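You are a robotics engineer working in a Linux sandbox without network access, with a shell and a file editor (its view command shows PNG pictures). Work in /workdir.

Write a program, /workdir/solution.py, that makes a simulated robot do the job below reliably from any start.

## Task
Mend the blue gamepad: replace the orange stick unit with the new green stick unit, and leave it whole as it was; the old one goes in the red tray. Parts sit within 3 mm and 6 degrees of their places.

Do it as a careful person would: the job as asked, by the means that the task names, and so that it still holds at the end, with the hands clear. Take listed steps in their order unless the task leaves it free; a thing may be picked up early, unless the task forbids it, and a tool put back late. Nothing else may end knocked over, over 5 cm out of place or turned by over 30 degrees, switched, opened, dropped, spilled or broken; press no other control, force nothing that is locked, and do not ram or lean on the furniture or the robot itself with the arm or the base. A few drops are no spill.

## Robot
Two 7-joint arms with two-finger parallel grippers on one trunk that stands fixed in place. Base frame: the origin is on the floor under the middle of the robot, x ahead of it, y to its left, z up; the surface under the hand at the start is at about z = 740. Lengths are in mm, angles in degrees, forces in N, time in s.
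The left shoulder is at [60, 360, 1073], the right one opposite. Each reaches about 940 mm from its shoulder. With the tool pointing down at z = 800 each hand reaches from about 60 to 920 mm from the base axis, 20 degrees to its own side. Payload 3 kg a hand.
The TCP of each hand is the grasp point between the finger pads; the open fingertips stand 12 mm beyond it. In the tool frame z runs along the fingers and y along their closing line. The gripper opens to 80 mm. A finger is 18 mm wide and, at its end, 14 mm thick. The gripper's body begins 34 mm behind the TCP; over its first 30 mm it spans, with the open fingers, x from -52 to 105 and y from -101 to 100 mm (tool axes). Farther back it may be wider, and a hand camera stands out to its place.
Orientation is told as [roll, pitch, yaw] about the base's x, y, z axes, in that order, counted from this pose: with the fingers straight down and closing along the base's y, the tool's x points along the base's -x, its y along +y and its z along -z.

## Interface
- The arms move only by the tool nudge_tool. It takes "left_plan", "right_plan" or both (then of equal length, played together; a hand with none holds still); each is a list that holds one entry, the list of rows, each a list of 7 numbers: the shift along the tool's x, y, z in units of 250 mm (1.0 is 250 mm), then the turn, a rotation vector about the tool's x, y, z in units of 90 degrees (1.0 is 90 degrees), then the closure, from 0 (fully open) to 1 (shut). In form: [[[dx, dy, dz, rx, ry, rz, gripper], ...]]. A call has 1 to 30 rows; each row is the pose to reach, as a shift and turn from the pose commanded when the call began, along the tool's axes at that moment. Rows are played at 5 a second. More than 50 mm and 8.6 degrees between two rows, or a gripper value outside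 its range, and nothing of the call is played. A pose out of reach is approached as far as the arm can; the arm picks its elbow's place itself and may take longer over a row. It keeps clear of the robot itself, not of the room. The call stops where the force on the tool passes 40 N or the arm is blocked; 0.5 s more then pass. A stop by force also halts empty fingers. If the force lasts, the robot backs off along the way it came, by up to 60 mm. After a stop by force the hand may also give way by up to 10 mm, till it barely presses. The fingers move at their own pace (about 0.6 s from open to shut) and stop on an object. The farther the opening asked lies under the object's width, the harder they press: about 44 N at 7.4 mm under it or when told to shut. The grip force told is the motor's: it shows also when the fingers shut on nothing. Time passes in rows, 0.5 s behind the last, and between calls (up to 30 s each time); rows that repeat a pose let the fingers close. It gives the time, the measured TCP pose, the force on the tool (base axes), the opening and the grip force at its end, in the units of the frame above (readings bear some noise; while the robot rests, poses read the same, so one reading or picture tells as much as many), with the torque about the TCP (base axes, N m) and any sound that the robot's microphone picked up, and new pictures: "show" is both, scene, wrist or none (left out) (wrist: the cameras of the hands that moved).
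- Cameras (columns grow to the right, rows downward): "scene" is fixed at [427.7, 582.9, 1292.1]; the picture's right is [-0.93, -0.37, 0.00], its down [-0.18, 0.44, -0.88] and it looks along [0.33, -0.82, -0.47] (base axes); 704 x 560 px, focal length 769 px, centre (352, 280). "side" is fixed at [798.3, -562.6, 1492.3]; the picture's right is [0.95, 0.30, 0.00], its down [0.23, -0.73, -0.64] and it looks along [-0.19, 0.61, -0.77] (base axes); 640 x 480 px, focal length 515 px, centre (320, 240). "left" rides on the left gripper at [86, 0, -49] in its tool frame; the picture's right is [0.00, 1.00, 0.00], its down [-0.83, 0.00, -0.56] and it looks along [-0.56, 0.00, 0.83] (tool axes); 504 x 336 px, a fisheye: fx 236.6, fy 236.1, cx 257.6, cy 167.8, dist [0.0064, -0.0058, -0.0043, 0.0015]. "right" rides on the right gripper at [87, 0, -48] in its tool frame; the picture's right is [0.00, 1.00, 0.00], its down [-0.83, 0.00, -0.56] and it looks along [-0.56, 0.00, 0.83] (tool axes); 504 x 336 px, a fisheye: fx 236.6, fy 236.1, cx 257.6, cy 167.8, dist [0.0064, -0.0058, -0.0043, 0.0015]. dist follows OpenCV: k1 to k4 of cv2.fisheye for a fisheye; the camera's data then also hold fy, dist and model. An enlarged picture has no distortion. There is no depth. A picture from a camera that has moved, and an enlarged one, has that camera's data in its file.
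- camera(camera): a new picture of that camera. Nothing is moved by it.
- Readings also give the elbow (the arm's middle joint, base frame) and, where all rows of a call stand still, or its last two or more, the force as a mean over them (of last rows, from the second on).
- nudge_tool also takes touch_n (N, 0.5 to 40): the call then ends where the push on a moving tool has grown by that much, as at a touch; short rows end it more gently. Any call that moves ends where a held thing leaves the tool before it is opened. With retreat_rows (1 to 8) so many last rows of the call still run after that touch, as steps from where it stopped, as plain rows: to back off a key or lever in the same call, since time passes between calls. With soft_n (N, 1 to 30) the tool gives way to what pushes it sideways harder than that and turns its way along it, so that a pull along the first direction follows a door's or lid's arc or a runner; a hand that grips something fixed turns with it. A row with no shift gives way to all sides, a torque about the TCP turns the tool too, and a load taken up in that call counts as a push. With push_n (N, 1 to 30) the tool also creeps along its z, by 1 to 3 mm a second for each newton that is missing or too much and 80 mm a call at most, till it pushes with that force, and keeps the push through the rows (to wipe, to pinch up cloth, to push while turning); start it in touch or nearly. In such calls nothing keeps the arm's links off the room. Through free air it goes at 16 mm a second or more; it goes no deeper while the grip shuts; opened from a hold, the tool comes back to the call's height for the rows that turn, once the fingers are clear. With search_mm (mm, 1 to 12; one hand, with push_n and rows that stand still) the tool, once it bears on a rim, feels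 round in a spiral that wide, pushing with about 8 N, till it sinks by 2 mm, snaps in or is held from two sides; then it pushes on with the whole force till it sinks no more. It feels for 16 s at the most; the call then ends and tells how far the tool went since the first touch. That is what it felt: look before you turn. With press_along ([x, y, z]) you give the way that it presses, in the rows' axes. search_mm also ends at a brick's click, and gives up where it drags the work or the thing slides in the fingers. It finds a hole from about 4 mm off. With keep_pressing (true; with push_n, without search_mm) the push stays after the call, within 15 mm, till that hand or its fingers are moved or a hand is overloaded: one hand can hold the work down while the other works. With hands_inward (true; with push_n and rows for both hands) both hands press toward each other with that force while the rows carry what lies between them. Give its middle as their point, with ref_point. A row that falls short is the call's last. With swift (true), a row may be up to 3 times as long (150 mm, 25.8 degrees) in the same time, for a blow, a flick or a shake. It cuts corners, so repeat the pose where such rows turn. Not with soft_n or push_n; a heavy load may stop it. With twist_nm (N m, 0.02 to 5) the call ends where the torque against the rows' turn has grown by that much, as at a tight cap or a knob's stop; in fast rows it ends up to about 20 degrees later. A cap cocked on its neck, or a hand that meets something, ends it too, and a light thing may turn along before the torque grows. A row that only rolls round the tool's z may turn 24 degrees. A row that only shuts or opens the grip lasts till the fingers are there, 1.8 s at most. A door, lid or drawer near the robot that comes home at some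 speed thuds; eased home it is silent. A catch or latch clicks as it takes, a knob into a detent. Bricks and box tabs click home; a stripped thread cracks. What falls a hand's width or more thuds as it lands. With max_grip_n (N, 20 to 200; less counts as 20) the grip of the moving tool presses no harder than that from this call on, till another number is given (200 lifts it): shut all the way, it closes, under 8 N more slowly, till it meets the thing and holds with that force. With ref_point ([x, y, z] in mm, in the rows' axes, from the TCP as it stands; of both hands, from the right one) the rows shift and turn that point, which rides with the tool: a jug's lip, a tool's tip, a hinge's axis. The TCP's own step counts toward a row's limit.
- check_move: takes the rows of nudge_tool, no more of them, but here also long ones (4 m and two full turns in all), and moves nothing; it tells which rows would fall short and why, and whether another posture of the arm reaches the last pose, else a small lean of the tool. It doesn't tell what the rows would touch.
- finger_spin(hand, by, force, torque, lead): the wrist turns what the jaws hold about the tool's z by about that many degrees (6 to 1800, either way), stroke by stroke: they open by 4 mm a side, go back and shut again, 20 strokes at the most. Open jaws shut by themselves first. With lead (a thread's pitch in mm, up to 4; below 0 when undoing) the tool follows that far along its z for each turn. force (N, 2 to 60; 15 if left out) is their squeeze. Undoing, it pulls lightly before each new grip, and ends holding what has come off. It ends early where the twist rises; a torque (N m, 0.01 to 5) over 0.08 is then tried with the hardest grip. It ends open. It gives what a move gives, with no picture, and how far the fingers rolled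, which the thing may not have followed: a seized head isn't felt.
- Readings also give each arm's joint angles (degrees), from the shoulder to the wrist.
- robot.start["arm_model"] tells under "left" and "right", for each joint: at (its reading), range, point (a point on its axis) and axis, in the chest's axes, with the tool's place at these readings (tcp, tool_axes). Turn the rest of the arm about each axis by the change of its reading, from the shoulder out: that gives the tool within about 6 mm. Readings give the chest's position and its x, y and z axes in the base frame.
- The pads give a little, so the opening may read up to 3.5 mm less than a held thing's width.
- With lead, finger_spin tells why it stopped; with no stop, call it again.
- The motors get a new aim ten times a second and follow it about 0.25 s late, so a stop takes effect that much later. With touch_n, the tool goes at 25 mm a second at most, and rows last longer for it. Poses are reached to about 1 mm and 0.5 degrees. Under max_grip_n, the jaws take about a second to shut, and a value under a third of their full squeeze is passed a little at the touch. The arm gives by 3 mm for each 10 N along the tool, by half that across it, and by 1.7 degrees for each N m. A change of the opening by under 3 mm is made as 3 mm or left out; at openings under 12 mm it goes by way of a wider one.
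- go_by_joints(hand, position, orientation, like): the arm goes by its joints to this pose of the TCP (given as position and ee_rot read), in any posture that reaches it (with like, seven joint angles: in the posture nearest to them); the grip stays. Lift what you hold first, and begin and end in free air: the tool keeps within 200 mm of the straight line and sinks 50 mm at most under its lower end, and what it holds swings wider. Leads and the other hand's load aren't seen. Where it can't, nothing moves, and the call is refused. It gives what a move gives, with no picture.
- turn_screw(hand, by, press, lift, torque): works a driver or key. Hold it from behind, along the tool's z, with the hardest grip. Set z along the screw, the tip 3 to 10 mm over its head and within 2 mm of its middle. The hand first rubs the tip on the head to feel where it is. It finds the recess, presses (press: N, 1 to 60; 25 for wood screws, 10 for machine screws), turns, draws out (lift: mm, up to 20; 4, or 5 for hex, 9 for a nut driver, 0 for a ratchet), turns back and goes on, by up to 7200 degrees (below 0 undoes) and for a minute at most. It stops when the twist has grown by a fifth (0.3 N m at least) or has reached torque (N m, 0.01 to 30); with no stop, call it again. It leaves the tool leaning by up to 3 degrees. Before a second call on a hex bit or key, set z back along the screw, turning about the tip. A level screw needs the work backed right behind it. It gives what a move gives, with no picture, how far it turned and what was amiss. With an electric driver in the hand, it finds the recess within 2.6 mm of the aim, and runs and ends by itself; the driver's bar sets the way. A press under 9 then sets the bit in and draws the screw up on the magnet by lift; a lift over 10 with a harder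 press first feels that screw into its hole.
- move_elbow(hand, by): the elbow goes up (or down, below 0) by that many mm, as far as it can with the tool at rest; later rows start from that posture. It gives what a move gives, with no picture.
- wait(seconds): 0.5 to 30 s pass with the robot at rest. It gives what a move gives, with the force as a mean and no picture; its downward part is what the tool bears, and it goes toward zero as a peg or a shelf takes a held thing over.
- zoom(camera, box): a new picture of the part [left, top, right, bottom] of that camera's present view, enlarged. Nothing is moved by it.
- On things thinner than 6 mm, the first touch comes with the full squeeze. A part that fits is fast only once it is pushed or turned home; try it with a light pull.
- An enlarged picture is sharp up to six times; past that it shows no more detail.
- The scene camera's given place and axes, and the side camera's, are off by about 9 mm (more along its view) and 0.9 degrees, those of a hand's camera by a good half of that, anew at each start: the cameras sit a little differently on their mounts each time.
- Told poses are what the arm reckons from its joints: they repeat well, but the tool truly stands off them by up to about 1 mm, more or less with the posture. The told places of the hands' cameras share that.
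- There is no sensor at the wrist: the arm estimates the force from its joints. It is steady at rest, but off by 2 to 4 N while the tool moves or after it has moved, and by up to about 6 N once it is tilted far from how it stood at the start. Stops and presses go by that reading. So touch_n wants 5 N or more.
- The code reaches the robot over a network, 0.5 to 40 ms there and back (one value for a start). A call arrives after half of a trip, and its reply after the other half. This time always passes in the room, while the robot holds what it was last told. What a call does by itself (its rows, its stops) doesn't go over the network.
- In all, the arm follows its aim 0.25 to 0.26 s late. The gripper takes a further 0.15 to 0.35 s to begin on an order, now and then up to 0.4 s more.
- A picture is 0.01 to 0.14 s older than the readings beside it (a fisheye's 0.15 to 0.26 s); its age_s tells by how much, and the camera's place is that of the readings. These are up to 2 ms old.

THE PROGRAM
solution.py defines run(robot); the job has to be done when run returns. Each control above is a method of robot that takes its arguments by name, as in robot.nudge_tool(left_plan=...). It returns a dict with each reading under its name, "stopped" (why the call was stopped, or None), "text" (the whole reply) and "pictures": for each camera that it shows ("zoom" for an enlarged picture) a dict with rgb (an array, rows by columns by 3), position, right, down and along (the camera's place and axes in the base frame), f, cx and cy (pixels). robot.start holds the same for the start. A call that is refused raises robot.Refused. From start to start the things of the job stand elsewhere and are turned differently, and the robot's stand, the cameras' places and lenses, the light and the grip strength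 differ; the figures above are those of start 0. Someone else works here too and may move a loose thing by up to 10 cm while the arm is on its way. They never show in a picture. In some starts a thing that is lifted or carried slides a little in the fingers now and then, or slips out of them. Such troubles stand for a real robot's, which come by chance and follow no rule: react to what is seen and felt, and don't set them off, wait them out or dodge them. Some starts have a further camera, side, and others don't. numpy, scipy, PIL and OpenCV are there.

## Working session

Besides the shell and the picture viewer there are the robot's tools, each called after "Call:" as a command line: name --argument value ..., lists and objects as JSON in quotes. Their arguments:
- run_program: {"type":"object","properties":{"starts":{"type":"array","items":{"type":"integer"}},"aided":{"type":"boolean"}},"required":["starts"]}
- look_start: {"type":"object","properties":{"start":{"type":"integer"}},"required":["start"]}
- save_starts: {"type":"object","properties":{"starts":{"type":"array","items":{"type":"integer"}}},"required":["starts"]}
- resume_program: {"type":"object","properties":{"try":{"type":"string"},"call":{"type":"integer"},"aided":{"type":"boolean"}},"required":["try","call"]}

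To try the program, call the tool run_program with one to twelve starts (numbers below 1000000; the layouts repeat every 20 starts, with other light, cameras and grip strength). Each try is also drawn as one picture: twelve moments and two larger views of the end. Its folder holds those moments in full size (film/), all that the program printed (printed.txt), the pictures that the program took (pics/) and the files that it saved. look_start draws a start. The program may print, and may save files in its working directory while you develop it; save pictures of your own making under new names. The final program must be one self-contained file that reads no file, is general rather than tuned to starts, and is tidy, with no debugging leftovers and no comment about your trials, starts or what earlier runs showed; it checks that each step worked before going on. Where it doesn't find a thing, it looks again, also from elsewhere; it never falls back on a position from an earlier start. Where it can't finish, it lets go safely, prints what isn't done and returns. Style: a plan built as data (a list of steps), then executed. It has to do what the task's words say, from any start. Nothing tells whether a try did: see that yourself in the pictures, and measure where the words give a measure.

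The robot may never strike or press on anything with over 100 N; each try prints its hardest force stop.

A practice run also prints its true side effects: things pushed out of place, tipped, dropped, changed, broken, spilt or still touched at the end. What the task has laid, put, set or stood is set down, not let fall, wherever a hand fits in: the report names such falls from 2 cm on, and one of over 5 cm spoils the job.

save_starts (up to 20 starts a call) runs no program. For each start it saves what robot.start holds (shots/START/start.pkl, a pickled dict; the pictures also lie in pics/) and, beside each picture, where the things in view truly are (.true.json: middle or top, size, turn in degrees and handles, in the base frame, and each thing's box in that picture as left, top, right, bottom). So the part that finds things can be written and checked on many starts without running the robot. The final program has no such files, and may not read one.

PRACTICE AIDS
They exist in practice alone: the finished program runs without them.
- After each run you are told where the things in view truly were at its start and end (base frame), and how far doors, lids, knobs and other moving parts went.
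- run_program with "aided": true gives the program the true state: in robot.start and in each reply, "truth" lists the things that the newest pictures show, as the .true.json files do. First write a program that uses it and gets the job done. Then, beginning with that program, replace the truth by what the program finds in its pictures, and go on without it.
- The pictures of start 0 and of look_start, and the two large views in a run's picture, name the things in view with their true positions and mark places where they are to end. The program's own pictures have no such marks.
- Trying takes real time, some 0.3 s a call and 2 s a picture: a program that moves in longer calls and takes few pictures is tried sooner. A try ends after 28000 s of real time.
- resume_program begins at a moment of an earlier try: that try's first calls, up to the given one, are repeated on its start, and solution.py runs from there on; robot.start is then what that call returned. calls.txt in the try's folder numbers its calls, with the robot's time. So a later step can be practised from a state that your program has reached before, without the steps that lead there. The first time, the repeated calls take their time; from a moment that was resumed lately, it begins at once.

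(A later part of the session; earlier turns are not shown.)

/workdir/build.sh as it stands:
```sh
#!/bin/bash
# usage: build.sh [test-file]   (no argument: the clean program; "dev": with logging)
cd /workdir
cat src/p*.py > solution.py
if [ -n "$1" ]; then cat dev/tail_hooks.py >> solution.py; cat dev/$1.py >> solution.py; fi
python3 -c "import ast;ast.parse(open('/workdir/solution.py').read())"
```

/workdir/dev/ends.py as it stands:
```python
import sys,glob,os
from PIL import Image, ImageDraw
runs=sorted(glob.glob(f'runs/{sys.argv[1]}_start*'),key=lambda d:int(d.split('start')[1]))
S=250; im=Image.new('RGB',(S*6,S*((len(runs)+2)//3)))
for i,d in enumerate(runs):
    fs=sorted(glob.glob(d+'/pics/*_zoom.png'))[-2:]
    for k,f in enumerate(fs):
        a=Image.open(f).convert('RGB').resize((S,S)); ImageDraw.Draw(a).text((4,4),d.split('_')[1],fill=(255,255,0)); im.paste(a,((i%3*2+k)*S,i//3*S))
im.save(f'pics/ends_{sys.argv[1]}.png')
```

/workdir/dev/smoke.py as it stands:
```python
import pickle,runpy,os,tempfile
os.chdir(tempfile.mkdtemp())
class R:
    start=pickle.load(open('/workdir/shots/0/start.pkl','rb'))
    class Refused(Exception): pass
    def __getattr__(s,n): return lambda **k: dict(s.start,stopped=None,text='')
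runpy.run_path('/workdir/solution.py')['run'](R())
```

```bash
cd /workdir; diff -r old/src_v7 src
```

```text
diff -r old/src_v7/p5_hand.py src/p5_hand.py
11a12,15
> class Cornered(Trouble):
>     """There is no room for the fingers round a part."""
> 
> 
diff -r old/src_v7/p5_parts.py src/p5_parts.py
43a44
>         self.corners = []                   # where it has lain with no room for the fingers round it
diff -r old/src_v7/p6_job.py src/p6_job.py
92c92
<             raise Trouble(f'the {hand.side} hand did not get where it was sent')
---
>             raise Trouble(f"the {hand.side} hand did not get there: {hand.reply['stopped'] or 'it fell short'}")
405,406c405,433
<         part.lose(part.pose.p)
<         raise Trouble(f'the {part.name} lies where no hand can take it')
---
>         raise Cornered(f'the {part.name} lies where no hand can take it')
> 
>     def ways_to_slide(self, part):
>         """Level shifts that bring a part to where there is more room round it, the best first."""
>         bodies, box = self.surroundings(part), part.pose @ part.box + 1.5 * UP
>         middle = np.r_[(part.pose @ part.centre)[:2], (part.pose @ part.points)[:, 2].min()]
>         headings = [turn(angle * UP)[:, 0] for angle in range(0, 360, 15)]
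>         rings = np.array([middle + share * part.room * heading for share in (0.5, 0.8, 1.1) for heading in headings])
>         touching, options = (headway(box, bodies, 0) < 0).sum(), []
>         for heading in headings:
>             for length in range(4, 49, 4):
>                 if (headway(box + length * heading, bodies, 0) < 0).sum() > touching:
>                     break
>                 clutter = np.minimum(np.abs(headway(rings + length * heading, bodies, 0)), 20).mean()
>                 options += [(clutter + 0.02 * length, length * heading)] * (length > 8)
>         return [shift for _, shift in sorted(options, key=lambda option: option[0])]
> 
>     def plan_slide(self, hand, part):
>         """The tool's pose with the shut fingertips on top of a part, and the shift to slide it by."""
>         bodies, points = self.surroundings(part), part.pose @ part.points
>         top = points[points[:, 2] > points[:, 2].max() - 1].mean(axis=0)
>         for shift in self.ways_to_slide(part)[:12]:
>             for aside in ((0, 0), (-5, 0), (5, 0), (0, -9), (0, 9)):
>                 for yaw in (0, 90, 45, -45, -90):
>                     touch = Pose(top, pointing(self.gamepad.yaw + yaw)) @ Pose([*aside, -12])
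>                     way = [touch.shifted(share * shift) for share in np.linspace(0, 1, 5)]
>                     if all(self.cleared(pose, 0, bodies, 0) for pose in way) and all(map(hand.reaches, way[::4])):
>                         return touch, shift
>         return None
496a524,543
>     def slide_out(self, part):
>         """Draws a cornered part into the open with the fingertips, once a second look has found it there too."""
>         place, hand = part.pose.p, self.hand_for(part.pose.p)
>         before = sum(np.linalg.norm(place - corner) < 6 for corner in part.corners)
>         slide = before and not part.seat and self.plan_slide(hand, part)
>         part.corners.append(place)
>         part.failed_looks += 1
>         part.lose(place)
>         if slide:
>             touch, shift = slide
>             self.go(self.call(hand), self.over_all(touch.shifted(20 * UP)))
>             hand.set_jaws(0)
>             hand.move(touch.shifted(6 * UP), pace=6, touch_n=8)
>             hand.move(touch.shifted(-3 * UP), pace=3, touch_n=5)
>             if abs(hand.pose.p[2] - touch.p[2]) < 4:
>                 hand.move(hand.aim, dwell=5, push_n=3 + 3 * before)
>                 hand.move(hand.aim.shifted(shift), pace=3, push_n=3 + 3 * before)
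>                 part.lose(place + shift)
>             hand.rise(20, pace=8)
> 
500c547,551
<         hand, hold, grip = self.line_up(part)
---
>         try:
>             hand, hold, grip = self.line_up(part)
>         except Cornered:
>             self.slide_out(part)
>             raise
```

```bash
cd /workdir; ./build.sh; wc -l solution.py; awk 'length>120' solution.py; grep -n "open(\|pickle\|truth\|imwrite\|\.save\|import " solution.py; grep -n "print(" solution.py; timeout 500 python3 dev/smoke.py 2>&1 | tail -8; cp solution.py old/solution_final_v8.py; rm -rf old/src_v8; cp -r src old/src_v8
```

```text
1506 solution.py
3:from collections import namedtuple
4:from contextlib import suppress
5:from itertools import cycle
7:import cv2
8:import numpy as np
9:from scipy.ndimage import map_coordinates, maximum_filter1d
10:from scipy.spatial import ConvexHull
11:from scipy.spatial.transform import Rotation
1493:            print(f'Hitch: {trouble}')
1504:            print('Not done:', '; '.join(words for words, *_ in PLAN[number:]))
1506:    print('The gamepad is mended.')
Hitch: the left hand did not get there: it fell short
Hitch: the left hand did not get there: it fell short
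Hitch: the left hand did not get there: it fell short
Hitch: the left hand did not get there: it fell short
Hitch: the left hand did not get there: it fell short
Hitch: the left hand did not get there: it fell short
Hitch: the left hand did not get there: it fell short
Not done: stand the green unit ready; take off the right thumb grip; take off the left thumb grip; take off the cover; find the orange unit; put the orange unit in the tray; fit the green unit; check the other unit; snap the cover on; put on the left thumb grip; put on the right thumb grip; check the left thumb grip; check the tray; take the hands away
```

Call:
run_program --starts '[118,119,120,121,122,123,124,125,126,127,128,129]'

```text
start 118: the program ran to its end; ended at 379 s after 330 calls; force stops 0; side effects: none; picture: runs/054_start118/film.png
truly, at the start (base frame, mm): green stick unit middle [823.0, -67.0, 761.0], turned 78.0 degrees; black thumb grip middle [726.0, -32.0, 787.0], turned -90.0 degrees; black thumb grip middle [726.0, -67.0, 787.0], turned -90.0 degrees; stick cover middle [729.0, -50.0, 771.0], turned -90.0 degrees; mend tray top [810.0, -245.0, 750.0], turned -90.0 degrees; blue gamepad middle [722.0, -50.0, 760.0], turned -90.0 degrees; brown work board middle [750.0, -50.0, 762.0], turned -90.0 degrees
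truly, at the end (base frame, mm): green stick unit middle [726.0, -33.0, 772.0], turned 90.0 degrees; black thumb grip middle [726.0, -33.0, 787.0], turned -89.0 degrees; black thumb grip middle [726.0, -68.0, 787.0], turned -90.0 degrees; stick cover middle [729.0, -50.0, 771.0], turned -90.0 degrees; orange stick unit middle [805.0, -243.0, 765.0], turned -90.0 degrees; mend tray top [810.0, -245.0, 750.0], turned -90.0 degrees; yellow cloth middle [699.0, 502.0, 763.0], its own corners [[697.0, 508.0, 741.0], [669.0, 407.0, 741.0], [682.0, 477.0, 800.0], [720.0, 620.0, 741.0]], 22% lying open; blue patch lead middle [704.0, -578.0, 742.0]; yellow patch lead middle [729.0, -578.0, 742.0]; white patch lead middle [754.0, -578.0, 742.0]; red patch lead middle [781.0, -578.0, 742.0]; green patch lead middle [808.0, -578.0, 742.0]; blue jack plug middle [838.0, -476.0, 746.0], turned -90.0 degrees
The gamepad is mended.

start 119: the program ran to its end; ended at 394 s after 332 calls; force stops 0; side effects: none; picture: runs/054_start119/film.png
truly, at the start (base frame, mm): green stick unit middle [658.0, 155.0, 761.0], turned 120.0 degrees; black thumb grip middle [626.0, 18.0, 787.0], turned -90.0 degrees; black thumb grip middle [626.0, -17.0, 787.0], turned -90.0 degrees; stick cover middle [629.0, 0.0, 771.0], turned -90.0 degrees; mend tray top [710.0, -195.0, 750.0], turned -90.0 degrees; red tray middle [710.0, -195.0, 757.0], turned -90.0 degrees; blue jack plug middle [738.0, -426.0, 746.0], turned -90.0 degrees; yellow jack plug middle [766.0, -444.0, 746.0], turned -90.0 degrees; blue patch lead middle [604.0, -528.0, 742.0]; yellow patch lead middle [629.0, -528.0, 742.0]; white patch lead middle [654.0, -528.0, 742.0]; red patch lead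 middle [681.0, -528.0, 742.0]; white jack plug middle [794.0, -462.0, 746.0], turned -90.0 degrees; green patch lead middle [708.0, -528.0, 742.0]; blue gamepad middle [622.0, 0.0, 760.0], turned -90.0 degrees; yellow cloth middle [599.0, 552.0, 763.0], its own corners [[597.0, 558.0, 741.0], [569.0, 457.0, 741.0], [581.0, 527.0, 800.0], [620.0, 670.0, 741.0]], 22% lying open
truly, at the end (base frame, mm): green stick unit middle [625.0, 16.0, 772.0], turned 91.0 degrees; black thumb grip middle [625.0, 16.0, 787.0], turned -89.0 degrees; black thumb grip middle [626.0, -18.0, 787.0], turned -90.0 degrees; stick cover middle [629.0, -1.0, 771.0], turned -89.0 degrees; orange stick unit middle [708.0, -193.0, 765.0], turned -90.0 degrees; mend tray top [710.0, -195.0, 750.0], turned -90.0 degrees; yellow cloth middle [599.0, 552.0, 763.0], its own corners [[597.0, 558.0, 741.0], [569.0, 457.0, 741.0], [581.0, 527.0, 800.0], [620.0, 670.0, 741.0]], 22% lying open; blue patch lead middle [604.0, -528.0, 742.0]; yellow patch lead middle [629.0, -528.0, 742.0]; white patch lead middle [654.0, -528.0, 742.0]; red patch lead middle [681.0, -528.0, 742.0]; green patch lead middle [708.0, -528.0, 742.0]; blue jack plug middle [738.0, -426.0, 746.0], turned -90.0 degrees; yellow jack plug middle [766.0, -444.0, 746.0], turned -90.0 degrees; white jack plug middle [794.0, -462.0, 746.0], turned -90.0 degrees; red tray middle [710.0, -195.0, 757.0], turned -90.0 degrees
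The gamepad is mended.

start 120: the program ran to its end; ended at 448 s after 420 calls; force stops 0; side effects: none; picture: runs/054_start120/film.png
truly, at the start (base frame, mm): green stick unit middle [787.0, 112.0, 763.0], turned 38.0 degrees; black thumb grip middle [676.0, -32.0, 787.0], turned -90.0 degrees; black thumb grip middle [676.0, -67.0, 787.0], turned -90.0 degrees; stick cover middle [679.0, -50.0, 771.0], turned -90.0 degrees; mend tray top [760.0, -245.0, 750.0], turned -90.0 degrees; red tray middle [760.0, -245.0, 757.0], turned -90.0 degrees; blue jack plug middle [788.0, -476.0, 746.0], turned -90.0 degrees; blue patch lead middle [654.0, -578.0, 742.0]; yellow patch lead middle [679.0, -578.0, 742.0]; yellow cloth middle [649.0, 502.0, 763.0], its own corners [[647.0, 508.0, 741.0], [619.0, 407.0, 741.0], [632.0, 477.0, 800.0], [670.0, 620.0, 741.0]], 22% lying open; white patch lead middle [704.0, -578.0, 742.0]; yellow jack plug middle [816.0, -494.0, 746.0], turned -90.0 degrees; red patch lead middle [731.0, -578.0, 742.0]; blue gamepad middle [672.0, -50.0, 760.0], turned -90.0 degrees; green patch lead middle [758.0, -578.0, 742.0]
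truly, at the end (base frame, mm): green stick unit middle [674.0, -49.0, 772.0], turned 89.0 degrees; black thumb grip middle [674.0, -49.0, 787.0], turned -82.0 degrees; black thumb grip middle [674.0, -84.0, 787.0], turned -99.0 degrees; stick cover middle [677.0, -66.0, 771.0], turned -91.0 degrees; orange stick unit middle [758.0, -244.0, 765.0], turned -90.0 degrees; mend tray top [760.0, -245.0, 750.0], turned -90.0 degrees; yellow cloth middle [649.0, 502.0, 763.0], its own corners [[647.0, 508.0, 741.0], [619.0, 407.0, 741.0], [632.0, 477.0, 800.0], [670.0, 620.0, 741.0]], 22% lying open; blue patch lead middle [654.0, -578.0, 742.0]; yellow patch lead middle [679.0, -578.0, 742.0]; white patch lead middle [704.0, -578.0, 742.0]; red patch lead middle [731.0, -578.0, 742.0]; blue jack plug middle [788.0, -476.0, 746.0], turned -90.0 degrees; green patch lead middle [758.0, -578.0, 742.0]; red tray middle [760.0, -245.0, 757.0], turned -90.0 degrees; yellow jack plug middle [816.0, -494.0, 746.0], turned -90.0 degrees
Hitch: the right hand did not get there: stopped in row 9 (right hand): the held thing left the tool; the commanded pose is now the measured one
Hitch: the gamepad is not where it was
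The gamepad is mended.

start 121: the program ran to its end; ended at 466 s after 485 calls; force stops 0; side effects: none; picture: runs/054_start121/film.png
truly, at the start (base frame, mm): green stick unit middle [772.0, 44.0, 761.0], turned -172.0 degrees; black thumb grip middle [626.0, -132.0, 787.0], turned -90.0 degrees; black thumb grip middle [626.0, -167.0, 787.0], turned -90.0 degrees; stick cover middle [629.0, -150.0, 771.0], turned -90.0 degrees; mend tray top [710.0, -345.0, 750.0], turned -90.0 degrees; blue gamepad middle [622.0, -150.0, 760.0], turned -90.0 degrees; brown work board middle [650.0, -150.0, 762.0], turned -90.0 degrees; red tray middle [710.0, -345.0, 757.0], turned -90.0 degrees; blue patch lead middle [604.0, -678.0, 742.0]; yellow cloth middle [599.0, 402.0, 763.0], its own corners [[597.0, 408.0, 741.0], [569.0, 307.0, 741.0], [582.0, 377.0, 800.0], [620.0, 520.0, 741.0]], 22% lying open
truly, at the end (base frame, mm): green stick unit middle [625.0, -132.0, 772.0], turned -89.0 degrees; black thumb grip middle [625.0, -132.0, 787.0], turned -90.0 degrees; black thumb grip middle [625.0, -168.0, 787.0], turned -82.0 degrees; stick cover middle [628.0, -150.0, 771.0], turned -89.0 degrees; orange stick unit middle [710.0, -340.0, 765.0], turned -90.0 degrees; mend tray top [710.0, -345.0, 750.0], turned -90.0 degrees; yellow cloth middle [599.0, 402.0, 763.0], its own corners [[597.0, 408.0, 741.0], [569.0, 307.0, 741.0], [582.0, 377.0, 800.0], [620.0, 520.0, 741.0]], 22% lying open; red tray middle [710.0, -345.0, 757.0], turned -90.0 degrees; blue patch lead middle [604.0, -678.0, 742.0]; yellow patch lead middle [629.0, -678.0, 742.0]; blue jack plug middle [738.0, -576.0, 746.0], turned -90.0 degrees; white patch lead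 middle [654.0, -678.0, 742.0]; blue gamepad middle [621.0, -150.0, 760.0], turned -89.0 degrees; red patch lead middle [681.0, -678.0, 742.0]; yellow jack plug middle [766.0, -594.0, 746.0], turned -90.0 degrees; brown work board middle [650.0, -150.0, 762.0], turned -90.0 degrees
Hitch: the new unit did not go down into its place
Hitch: the right thumb grip is no longer where it was
The gamepad is mended.

start 122: the program ran to its end; ended at 410 s after 359 calls; force stops 0; side effects: none; picture: runs/054_start122/film.png
truly, at the start (base frame, mm): green stick unit middle [759.0, 45.0, 761.0], turned -22.0 degrees; black thumb grip middle [676.0, 118.0, 787.0], turned -90.0 degrees; black thumb grip middle [676.0, 83.0, 787.0], turned -90.0 degrees; stick cover middle [679.0, 100.0, 771.0], turned -90.0 degrees; mend tray top [760.0, -95.0, 750.0], turned -90.0 degrees; red tray middle [760.0, -95.0, 757.0], turned -90.0 degrees; blue gamepad middle [671.0, 100.0, 760.0], turned -90.0 degrees; blue jack plug middle [788.0, -326.0, 746.0], turned -90.0 degrees; brown work board middle [700.0, 100.0, 762.0], turned -90.0 degrees; yellow jack plug middle [816.0, -344.0, 746.0], turned -90.0 degrees; blue patch lead middle [653.0, -428.0, 742.0]; yellow patch lead middle [679.0, -428.0, 742.0]; white patch lead middle [704.0, -428.0, 742.0]; red patch lead middle [731.0, -428.0, 742.0]; white jack plug middle [844.0, -362.0, 746.0], turned -90.0 degrees; green patch lead middle [758.0, -428.0, 742.0]
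truly, at the end (base frame, mm): green stick unit middle [676.0, 117.0, 772.0], turned -90.0 degrees; black thumb grip middle [676.0, 117.0, 787.0], turned -76.0 degrees; black thumb grip middle [676.0, 82.0, 787.0], turned -90.0 degrees; stick cover middle [679.0, 100.0, 771.0], turned -90.0 degrees; orange stick unit middle [758.0, -95.0, 765.0], turned -90.0 degrees; mend tray top [760.0, -95.0, 750.0], turned -90.0 degrees; blue patch lead middle [653.0, -428.0, 742.0]; yellow patch lead middle [679.0, -428.0, 742.0]; white patch lead middle [704.0, -428.0, 742.0]; red patch lead middle [731.0, -428.0, 742.0]; yellow cloth middle [649.0, 652.0, 763.0], its own corners [[647.0, 658.0, 741.0], [619.0, 557.0, 741.0], [631.0, 627.0, 800.0], [670.0, 770.0, 741.0]], 22% lying open; green patch lead middle [758.0, -428.0, 742.0]; blue jack plug middle [788.0, -530.0, 746.0], turned -90.0 degrees; blue jack plug middle [788.0, -326.0, 746.0], turned -90.0 degrees; yellow jack plug middle [816.0, -512.0, 746.0], turned -90.0 degrees; yellow jack plug middle [816.0, -344.0, 746.0], turned -90.0 degrees
Hitch: the left thumb grip is no longer where it was
The gamepad is mended.

start 123: the program ran to its end; ended at 433 s after 398 calls; force stops 0; side effects: none; picture: runs/054_start123/film.png
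truly, at the start (base frame, mm): green stick unit middle [804.0, 178.0, 763.0], turned 61.0 degrees; black thumb grip middle [676.0, 18.0, 787.0], turned -90.0 degrees; black thumb grip middle [676.0, -17.0, 787.0], turned -90.0 degrees; stick cover middle [679.0, 0.0, 771.0], turned -90.0 degrees; mend tray top [760.0, -195.0, 750.0], turned -90.0 degrees; red tray middle [760.0, -195.0, 757.0], turned -90.0 degrees; blue gamepad middle [672.0, 0.0, 760.0], turned -90.0 degrees; blue jack plug middle [788.0, -426.0, 746.0], turned -90.0 degrees; brown work board middle [700.0, 0.0, 762.0], turned -90.0 degrees; yellow jack plug middle [816.0, -444.0, 746.0], turned -90.0 degrees; blue patch lead middle [653.0, -528.0, 742.0]; yellow patch lead middle [678.0, -528.0, 742.0]; white patch lead middle [704.0, -528.0, 742.0]; red patch lead middle [731.0, -528.0, 742.0]; white jack plug middle [844.0, -462.0, 746.0], turned -90.0 degrees; green patch lead middle [758.0, -528.0, 742.0]
truly, at the end (base frame, mm): green stick unit middle [676.0, 17.0, 772.0], turned 91.0 degrees; black thumb grip middle [676.0, 17.0, 787.0], turned -90.0 degrees; black thumb grip middle [676.0, -18.0, 787.0], turned -94.0 degrees; stick cover middle [679.0, 0.0, 771.0], turned -90.0 degrees; orange stick unit middle [756.0, -192.0, 765.0], turned -90.0 degrees; mend tray top [760.0, -195.0, 750.0], turned -90.0 degrees; yellow cloth middle [649.0, 551.0, 763.0], its own corners [[648.0, 558.0, 741.0], [619.0, 457.0, 741.0], [632.0, 527.0, 800.0], [670.0, 669.0, 741.0]], 22% lying open; blue patch lead middle [653.0, -528.0, 742.0]; yellow patch lead middle [678.0, -528.0, 742.0]; white patch lead middle [704.0, -528.0, 742.0]; red patch lead middle [731.0, -528.0, 742.0]; green patch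 lead middle [758.0, -528.0, 742.0]; blue jack plug middle [788.0, -426.0, 746.0], turned -90.0 degrees; yellow jack plug middle [816.0, -444.0, 746.0], turned -90.0 degrees; red tray middle [760.0, -195.0, 757.0], turned -90.0 degrees; white jack plug middle [844.0, -462.0, 746.0], turned -90.0 degrees
Hitch: the cover is no longer where it was
The gamepad is mended.

start 124: the program ran to its end; ended at 410 s after 408 calls; force stops 0; side effects: none; picture: runs/054_start124/film.png
truly, at the start (base frame, mm): green stick unit middle [817.0, 111.0, 761.0], turned 168.0 degrees; black thumb grip middle [676.0, -82.0, 787.0], turned -90.0 degrees; black thumb grip middle [676.0, -117.0, 787.0], turned -90.0 degrees; stick cover middle [679.0, -100.0, 771.0], turned -90.0 degrees; mend tray top [760.0, -295.0, 750.0], turned -90.0 degrees; blue gamepad middle [672.0, -100.0, 760.0], turned -90.0 degrees; brown work board middle [700.0, -100.0, 762.0], turned -90.0 degrees; red tray middle [760.0, -295.0, 757.0], turned -90.0 degrees; blue patch lead middle [654.0, -628.0, 742.0]; blue jack plug middle [788.0, -526.0, 746.0], turned -90.0 degrees; yellow patch lead middle [679.0, -628.0, 742.0]; yellow cloth middle [649.0, 452.0, 763.0], its own corners [[647.0, 458.0, 741.0], [619.0, 357.0, 741.0], [632.0, 427.0, 800.0], [670.0, 570.0, 741.0]], 22% lying open; white patch lead middle [704.0, -628.0, 742.0]; red patch lead middle [731.0, -628.0, 742.0]; yellow jack plug middle [816.0, -544.0, 746.0], turned -90.0 degrees
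truly, at the end (base frame, mm): green stick unit middle [676.0, -83.0, 772.0], turned 90.0 degrees; black thumb grip middle [676.0, -83.0, 787.0], turned 160.0 degrees; black thumb grip middle [676.0, -118.0, 787.0], turned -90.0 degrees; stick cover middle [679.0, -100.0, 771.0], turned -90.0 degrees; orange stick unit middle [758.0, -292.0, 765.0], turned -90.0 degrees; mend tray top [760.0, -295.0, 750.0], turned -90.0 degrees; yellow cloth middle [649.0, 452.0, 763.0], its own corners [[647.0, 458.0, 741.0], [619.0, 357.0, 741.0], [632.0, 427.0, 800.0], [670.0, 570.0, 741.0]], 22% lying open; blue patch lead middle [654.0, -628.0, 742.0]; yellow patch lead middle [679.0, -628.0, 742.0]; white patch lead middle [704.0, -628.0, 742.0]; red tray middle [760.0, -295.0, 757.0], turned -90.0 degrees; red patch lead middle [731.0, -628.0, 742.0]; blue jack plug middle [788.0, -526.0, 746.0], turned -90.0 degrees; green patch lead middle [758.0, -628.0, 742.0]; yellow jack plug middle [816.0, -544.0, 746.0], turned -90.0 degrees
Hitch: the left thumb grip clings to a finger
The gamepad is mended.

start 125: the program ran to its end; ended at 377 s after 328 calls; force stops 0; side effects: none; picture: runs/054_start125/film.png
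truly, at the start (base frame, mm): green stick unit middle [660.0, 113.0, 761.0], turned -145.0 degrees; black thumb grip middle [626.0, 18.0, 787.0], turned -90.0 degrees; black thumb grip middle [626.0, -17.0, 787.0], turned -90.0 degrees; stick cover middle [629.0, 0.0, 771.0], turned -90.0 degrees; mend tray top [710.0, -195.0, 750.0], turned -90.0 degrees; red tray middle [710.0, -195.0, 757.0], turned -90.0 degrees; blue jack plug middle [738.0, -426.0, 746.0], turned -90.0 degrees; blue patch lead middle [604.0, -528.0, 742.0]; yellow patch lead middle [629.0, -528.0, 742.0]; white patch lead middle [654.0, -528.0, 742.0]; yellow jack plug middle [766.0, -444.0, 746.0], turned -90.0 degrees; red patch lead middle [681.0, -528.0, 742.0]; green patch lead middle [708.0, -528.0, 742.0]; blue gamepad middle [622.0, 0.0, 760.0], turned -90.0 degrees; white jack plug middle [794.0, -462.0, 746.0], turned -90.0 degrees; brown work board middle [650.0, 0.0, 762.0], turned -90.0 degrees
truly, at the end (base frame, mm): green stick unit middle [626.0, 18.0, 772.0], turned -90.0 degrees; black thumb grip middle [627.0, 18.0, 787.0], turned -89.0 degrees; black thumb grip middle [627.0, -17.0, 787.0], turned -91.0 degrees; stick cover middle [629.0, 0.0, 771.0], turned -90.0 degrees; orange stick unit middle [708.0, -193.0, 765.0], turned -90.0 degrees; mend tray top [710.0, -195.0, 750.0], turned -90.0 degrees; yellow cloth middle [599.0, 552.0, 763.0], its own corners [[597.0, 558.0, 741.0], [569.0, 457.0, 741.0], [581.0, 527.0, 800.0], [620.0, 670.0, 741.0]], 22% lying open; blue patch lead middle [604.0, -528.0, 742.0]; yellow patch lead middle [629.0, -528.0, 742.0]; white patch lead middle [654.0, -528.0, 742.0]; red patch lead middle [681.0, -528.0, 742.0]; green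 patch lead middle [708.0, -528.0, 742.0]; blue jack plug middle [738.0, -426.0, 746.0], turned -90.0 degrees; yellow jack plug middle [766.0, -444.0, 746.0], turned -90.0 degrees; white jack plug middle [794.0, -462.0, 746.0], turned -90.0 degrees; red tray middle [710.0, -195.0, 757.0], turned -90.0 degrees
The gamepad is mended.

start 126: the program ran to its end; ended at 404 s after 355 calls; force stops 0; side effects: none; picture: runs/054_start126/film.png
truly, at the start (base frame, mm): green stick unit middle [777.0, 193.0, 761.0], turned 45.0 degrees; black thumb grip middle [626.0, 68.0, 787.0], turned -90.0 degrees; black thumb grip middle [626.0, 33.0, 787.0], turned -90.0 degrees; stick cover middle [629.0, 50.0, 771.0], turned -90.0 degrees; mend tray top [710.0, -145.0, 750.0], turned -90.0 degrees; red tray middle [710.0, -145.0, 757.0], turned -90.0 degrees; blue gamepad middle [622.0, 50.0, 760.0], turned -90.0 degrees; blue jack plug middle [738.0, -376.0, 746.0], turned -90.0 degrees; brown work board middle [650.0, 50.0, 762.0], turned -90.0 degrees; yellow jack plug middle [766.0, -394.0, 746.0], turned -90.0 degrees; blue patch lead middle [604.0, -478.0, 742.0]; yellow patch lead middle [629.0, -478.0, 742.0]; white patch lead middle [654.0, -478.0, 742.0]; red patch lead middle [681.0, -478.0, 742.0]; green patch lead middle [708.0, -478.0, 742.0]; white jack plug middle [794.0, -412.0, 746.0], turned -90.0 degrees
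truly, at the end (base frame, mm): green stick unit middle [625.0, 66.0, 772.0], turned 90.0 degrees; black thumb grip middle [625.0, 66.0, 787.0], turned -90.0 degrees; black thumb grip middle [625.0, 31.0, 787.0], turned -86.0 degrees; stick cover middle [628.0, 49.0, 771.0], turned -90.0 degrees; orange stick unit middle [707.0, -144.0, 765.0], turned -90.0 degrees; mend tray top [710.0, -145.0, 750.0], turned -90.0 degrees; blue patch lead middle [604.0, -478.0, 742.0]; yellow patch lead middle [629.0, -478.0, 742.0]; white patch lead middle [654.0, -478.0, 742.0]; yellow cloth middle [599.0, 602.0, 763.0], its own corners [[597.0, 608.0, 741.0], [569.0, 507.0, 741.0], [581.0, 577.0, 800.0], [620.0, 720.0, 741.0]], 22% lying open; red patch lead middle [681.0, -478.0, 742.0]; green patch lead middle [708.0, -478.0, 742.0]; blue jack plug middle [738.0, -376.0, 746.0], turned -90.0 degrees; yellow jack plug middle [766.0, -394.0, 746.0], turned -90.0 degrees; blue jack plug middle [738.0, -580.0, 746.0], turned -90.0 degrees; yellow jack plug middle [766.0, -562.0, 746.0], turned -90.0 degrees
The gamepad is mended.

start 127: the program ran to its end; ended at 397 s after 372 calls; force stops 0; side effects: none; picture: runs/054_start127/film.png
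truly, at the start (base frame, mm): green stick unit middle [755.0, 105.0, 763.0], turned 45.0 degrees; black thumb grip middle [626.0, -82.0, 787.0], turned -90.0 degrees; black thumb grip middle [626.0, -117.0, 787.0], turned -90.0 degrees; stick cover middle [629.0, -100.0, 771.0], turned -90.0 degrees; mend tray top [710.0, -295.0, 750.0], turned -90.0 degrees; red tray middle [710.0, -295.0, 757.0], turned -90.0 degrees; blue gamepad middle [622.0, -100.0, 760.0], turned -90.0 degrees; brown work board middle [650.0, -100.0, 762.0], turned -90.0 degrees; blue jack plug middle [738.0, -526.0, 746.0], turned -90.0 degrees; blue gamepad leaflet middle [913.0, -172.0, 873.0], turned -87.0 degrees; yellow jack plug middle [766.0, -544.0, 746.0], turned -90.0 degrees; blue patch lead middle [604.0, -628.0, 742.0]; yellow patch lead middle [629.0, -628.0, 742.0]
truly, at the end (base frame, mm): green stick unit middle [626.0, -83.0, 772.0], turned 90.0 degrees; black thumb grip middle [626.0, -83.0, 787.0], turned -86.0 degrees; black thumb grip middle [625.0, -118.0, 787.0], turned -90.0 degrees; stick cover middle [628.0, -100.0, 771.0], turned -90.0 degrees; orange stick unit middle [708.0, -291.0, 765.0], turned -90.0 degrees; mend tray top [710.0, -295.0, 750.0], turned -90.0 degrees; yellow cloth middle [599.0, 452.0, 763.0], its own corners [[597.0, 458.0, 741.0], [569.0, 357.0, 741.0], [582.0, 427.0, 800.0], [620.0, 570.0, 741.0]], 22% lying open; blue patch lead middle [604.0, -628.0, 742.0]; yellow patch lead middle [629.0, -628.0, 742.0]; red tray middle [710.0, -295.0, 757.0], turned -90.0 degrees; white patch lead middle [654.0, -628.0, 742.0]; blue jack plug middle [738.0, -526.0, 746.0], turned -90.0 degrees; red patch lead middle [681.0, -628.0, 742.0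]; green patch lead middle [708.0, -628.0, 742.0]; yellow jack plug middle [766.0, -544.0, 746.0], turned -90.0 degrees; white jack plug middle [795.0, -562.0, 746.0], turned -90.0 degrees
The gamepad is mended.

start 128: the program ran to its end; ended at 396 s after 344 calls; force stops 0; side effects: none; picture: runs/054_start128/film.png
truly, at the start (base frame, mm): green stick unit middle [698.0, 62.0, 761.0], turned 86.0 degrees; black thumb grip middle [626.0, 68.0, 787.0], turned -90.0 degrees; black thumb grip middle [626.0, 33.0, 787.0], turned -90.0 degrees; stick cover middle [629.0, 50.0, 771.0], turned -90.0 degrees; mend tray top [710.0, -145.0, 750.0], turned -90.0 degrees; red tray middle [710.0, -145.0, 757.0], turned -90.0 degrees; blue jack plug middle [738.0, -376.0, 746.0], turned -90.0 degrees; yellow jack plug middle [766.0, -394.0, 746.0], turned -90.0 degrees; blue gamepad middle [622.0, 50.0, 760.0], turned -90.0 degrees; brown work board middle [650.0, 50.0, 762.0], turned -90.0 degrees; blue patch lead middle [604.0, -478.0, 742.0]; yellow patch lead middle [629.0, -478.0, 742.0]; white patch lead middle [654.0, -478.0, 742.0]; white jack plug middle [794.0, -412.0, 746.0], turned -90.0 degrees; red patch lead middle [681.0, -478.0, 742.0]; green patch lead middle [708.0, -478.0, 742.0]
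truly, at the end (base frame, mm): green stick unit middle [626.0, 67.0, 772.0], turned 90.0 degrees; black thumb grip middle [626.0, 67.0, 787.0], turned -90.0 degrees; black thumb grip middle [626.0, 32.0, 787.0], turned 159.0 degrees; stick cover middle [629.0, 50.0, 771.0], turned -90.0 degrees; orange stick unit middle [708.0, -144.0, 765.0], turned -90.0 degrees; mend tray top [710.0, -145.0, 750.0], turned -90.0 degrees; blue patch lead middle [604.0, -478.0, 742.0]; yellow patch lead middle [629.0, -478.0, 742.0]; white patch lead middle [654.0, -478.0, 742.0]; yellow cloth middle [599.0, 602.0, 763.0], its own corners [[597.0, 608.0, 741.0], [569.0, 507.0, 741.0], [581.0, 577.0, 800.0], [620.0, 720.0, 741.0]], 22% lying open; red patch lead middle [681.0, -478.0, 742.0]; green patch lead middle [708.0, -478.0, 742.0]; blue jack plug middle [738.0, -376.0, 746.0], turned -90.0 degrees; yellow jack plug middle [766.0, -394.0, 746.0], turned -90.0 degrees; blue jack plug middle [738.0, -580.0, 746.0], turned -90.0 degrees; white jack plug middle [794.0, -412.0, 746.0], turned -90.0 degrees
Hitch: the right thumb grip clings to a finger
The gamepad is mended.

start 129: the program ran to its end; ended at 433 s after 404 calls; force stops 0; side effects: none; picture: runs/054_start129/film.png
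truly, at the start (base frame, mm): green stick unit middle [739.0, 257.0, 761.0], turned -125.0 degrees; black thumb grip middle [726.0, 68.0, 787.0], turned -90.0 degrees; black thumb grip middle [726.0, 33.0, 787.0], turned -90.0 degrees; stick cover middle [729.0, 50.0, 771.0], turned -90.0 degrees; mend tray top [810.0, -145.0, 750.0], turned -90.0 degrees; red tray middle [810.0, -145.0, 757.0], turned -90.0 degrees; blue gamepad middle [722.0, 50.0, 760.0], turned -90.0 degrees; brown work board middle [750.0, 50.0, 762.0], turned -90.0 degrees
truly, at the end (base frame, mm): green stick unit middle [727.0, 68.0, 772.0], turned -90.0 degrees; black thumb grip middle [727.0, 68.0, 787.0], turned 23.0 degrees; black thumb grip middle [726.0, 33.0, 787.0], turned -83.0 degrees; stick cover middle [729.0, 51.0, 771.0], turned -90.0 degrees; orange stick unit middle [806.0, -145.0, 765.0], turned -90.0 degrees; mend tray top [810.0, -145.0, 750.0], turned -90.0 degrees; blue patch lead middle [704.0, -478.0, 742.0]; yellow patch lead middle [729.0, -478.0, 742.0]; yellow cloth middle [699.0, 602.0, 763.0], its own corners [[697.0, 608.0, 741.0], [669.0, 507.0, 741.0], [681.0, 577.0, 800.0], [720.0, 720.0, 741.0]], 22% lying open; white patch lead middle [754.0, -478.0, 742.0]; red patch lead middle [781.0, -478.0, 742.0]; green patch lead middle [808.0, -478.0, 742.0]; blue jack plug middle [838.0, -376.0, 746.0], turned -90.0 degrees
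Hitch: the left thumb grip is no longer where it was
The gamepad is mended.
```

```bash
cd /workdir; python3 dev/ends.py 054 2>&1 | tail -2; ls runs/054_start124 runs/054_start124/film | head -40; grep -n "stopped\|left the tool" runs/054_start120/calls.txt | head; head -5 runs/054_start120/calls.txt | cut -c1-300; cat src/p5_parts.py
```

```text
runs/054_start124:
calls.txt
film
film.png
pics
printed.txt
solution.py

runs/054_start124/film:
00_0s.png
01_30s.png
02_48s.png
03_72s.png
04_95s.png
05_123s.png
06_146s.png
07_182s.png
08_227s.png
09_280s.png
10_332s.png
11_410s.png
1 0.9 s move_elbow
2 3.3 s nudge_tool
3 4.1 s move_elbow
4 6.8 s nudge_tool
5 7.8 s wait


# ---------------------------------------------------------------- the parts

# A way to grip: the closing line in the part's frame (None: any line square to its axis),
# the part's width along it, the openings to ask for round the part and on it, and the point
# on its axis to aim at when it lies askew.
Hold = namedtuple('Hold', 'line width gap shut core')
LENGTHWISE = (0, 0, 1)


def squared(pose, line):
    """A part's pose in the tool's frame once the pads have centred it and squared it to them."""
    across = pose.R @ line if line else np.array([0, 1, 0]) - pose.R[1, 2] * pose.R[:, 2]
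    swing = Rotation.align_vectors([[0, 1, 0]], [across * np.sign(across[1])])[0].as_matrix()
    return Pose(swing @ pose.p * [1, 0, 1], swing @ pose.R)


class Part:
    """A loose part. Its frame lies where the TCP usually grips it. Each kind of part gives:

    height   of that point above its foot
    holds    the ways to grip it, the usual one first, and `yaw`, the hand's against it in that one
    period   the degrees of yaw after which it looks the same (0: it is round)
    rests    the tilts at which it can lie on a level surface
    room     the radius of bare board that it needs
    play     how far it may shift and turn in the fingers
    lift     how high above its seat it is lined up, and `proud`, how high it may stand when let go
    press    the force that seats it after that
    """

    def __init__(self, name, shape, colours, berth):
        self.name, self.colours, self.berth = name, colours, berth
        self.solids = moved(shape, Pose([0, 0, -self.height]))
        self.points = np.concatenate([solid.points for solid in self.solids])
        low, high = self.points.min(axis=0), self.points.max(axis=0)
        self.box = np.stack(np.meshgrid(*np.linspace(low, high, 5).T), -1).reshape(-1, 3)
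        self.centre, self.top, self.radius = (low + high) / 2, high[2], np.linalg.norm(high - low) / 2
        self.pose = self.last = None        # in the base frame: where it is; where it was last known
        self.seat = self.home = None        # on the gamepad: where it is mounted; where it belongs
        self.held = self.hold = None        # in the tool's frame, while it is gripped
        self.failed_grips = []              # the tool's axes in attempts to take it that came to nothing
        self.failed_looks = 0               # after each, it is looked at from other sides
        self.corners = []                   # where it has lain with no room for the fingers round it
        self.topples = 0                    # after each, it is set down elsewhere and turned otherwise

    def on(self, support):
        return support @ Pose([0, 0, self.height])

    def lose(self, point):
        self.pose, self.seat, self.last = None, None, point

    def lies_at(self, pose, shift, angle):
        """Whether it is within so many mm and degrees of a pose."""
        off = pose.inverse() @ self.pose
        spin = wrap(off.yaw, self.period) if self.period else 0
        return np.linalg.norm(off @ self.centre - self.centre) < shift and max(off.tilt, abs(spin)) < angle

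    def attitudes(self, tilt):
        """Rotations that lay it at a tilt, in all directions."""
        flat, resting = tilt % 180 == 0, tilt in self.rests
        for heading in [0] if flat else range(0, 360, 20 if resting else 30):
            for spin in range(0, self.period or 1, 12 if flat else 90 if resting else 45):
                yield turn(heading * UP) @ turn([0, tilt, 0]) @ turn(spin * UP)


class StickUnit(Part):
    holds = [Hold(None, 5, 18, 0, 1), Hold((0, 1, 0), 21, 33, 0, -17), Hold((1, 0, 0), 17, 29, 0, -17),
             Hold(LENGTHWISE, 30, 43, 0, -14)]
    height, yaw = 29.5, 0
    period, rests, room, play = 180, (0, 90), 26, (2, 0.2, 2, 0, 4, 6)
    lift, proud, press = 16, 1.8, 0


class ThumbGrip(Part):
    holds = [Hold(None, 19, 36, 18.2, -3.5), Hold(LENGTHWISE, 16, 32, 13, -8)]
    height, yaw = 16.5, 90
    period, rests, room, play = 0, (0, 66, 90, 180), 30, (1, 0.2, 0.3, 0, 3, 0)
    lift, proud, press = 16, 6, 8


class Cover(Part):
    holds = [Hold((1, 0, 0), 43, 58, 0, -11), Hold((0, 1, 0), 69.5, 80, 0, -11)]
    height, yaw = 24.0, 90
    period, rests, room, play = 360, (0, 90, 180), 48, (3, 0.2, 2, 0.3, 5, 0.5)
    lift, proud, press = 36, 3, 26
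```

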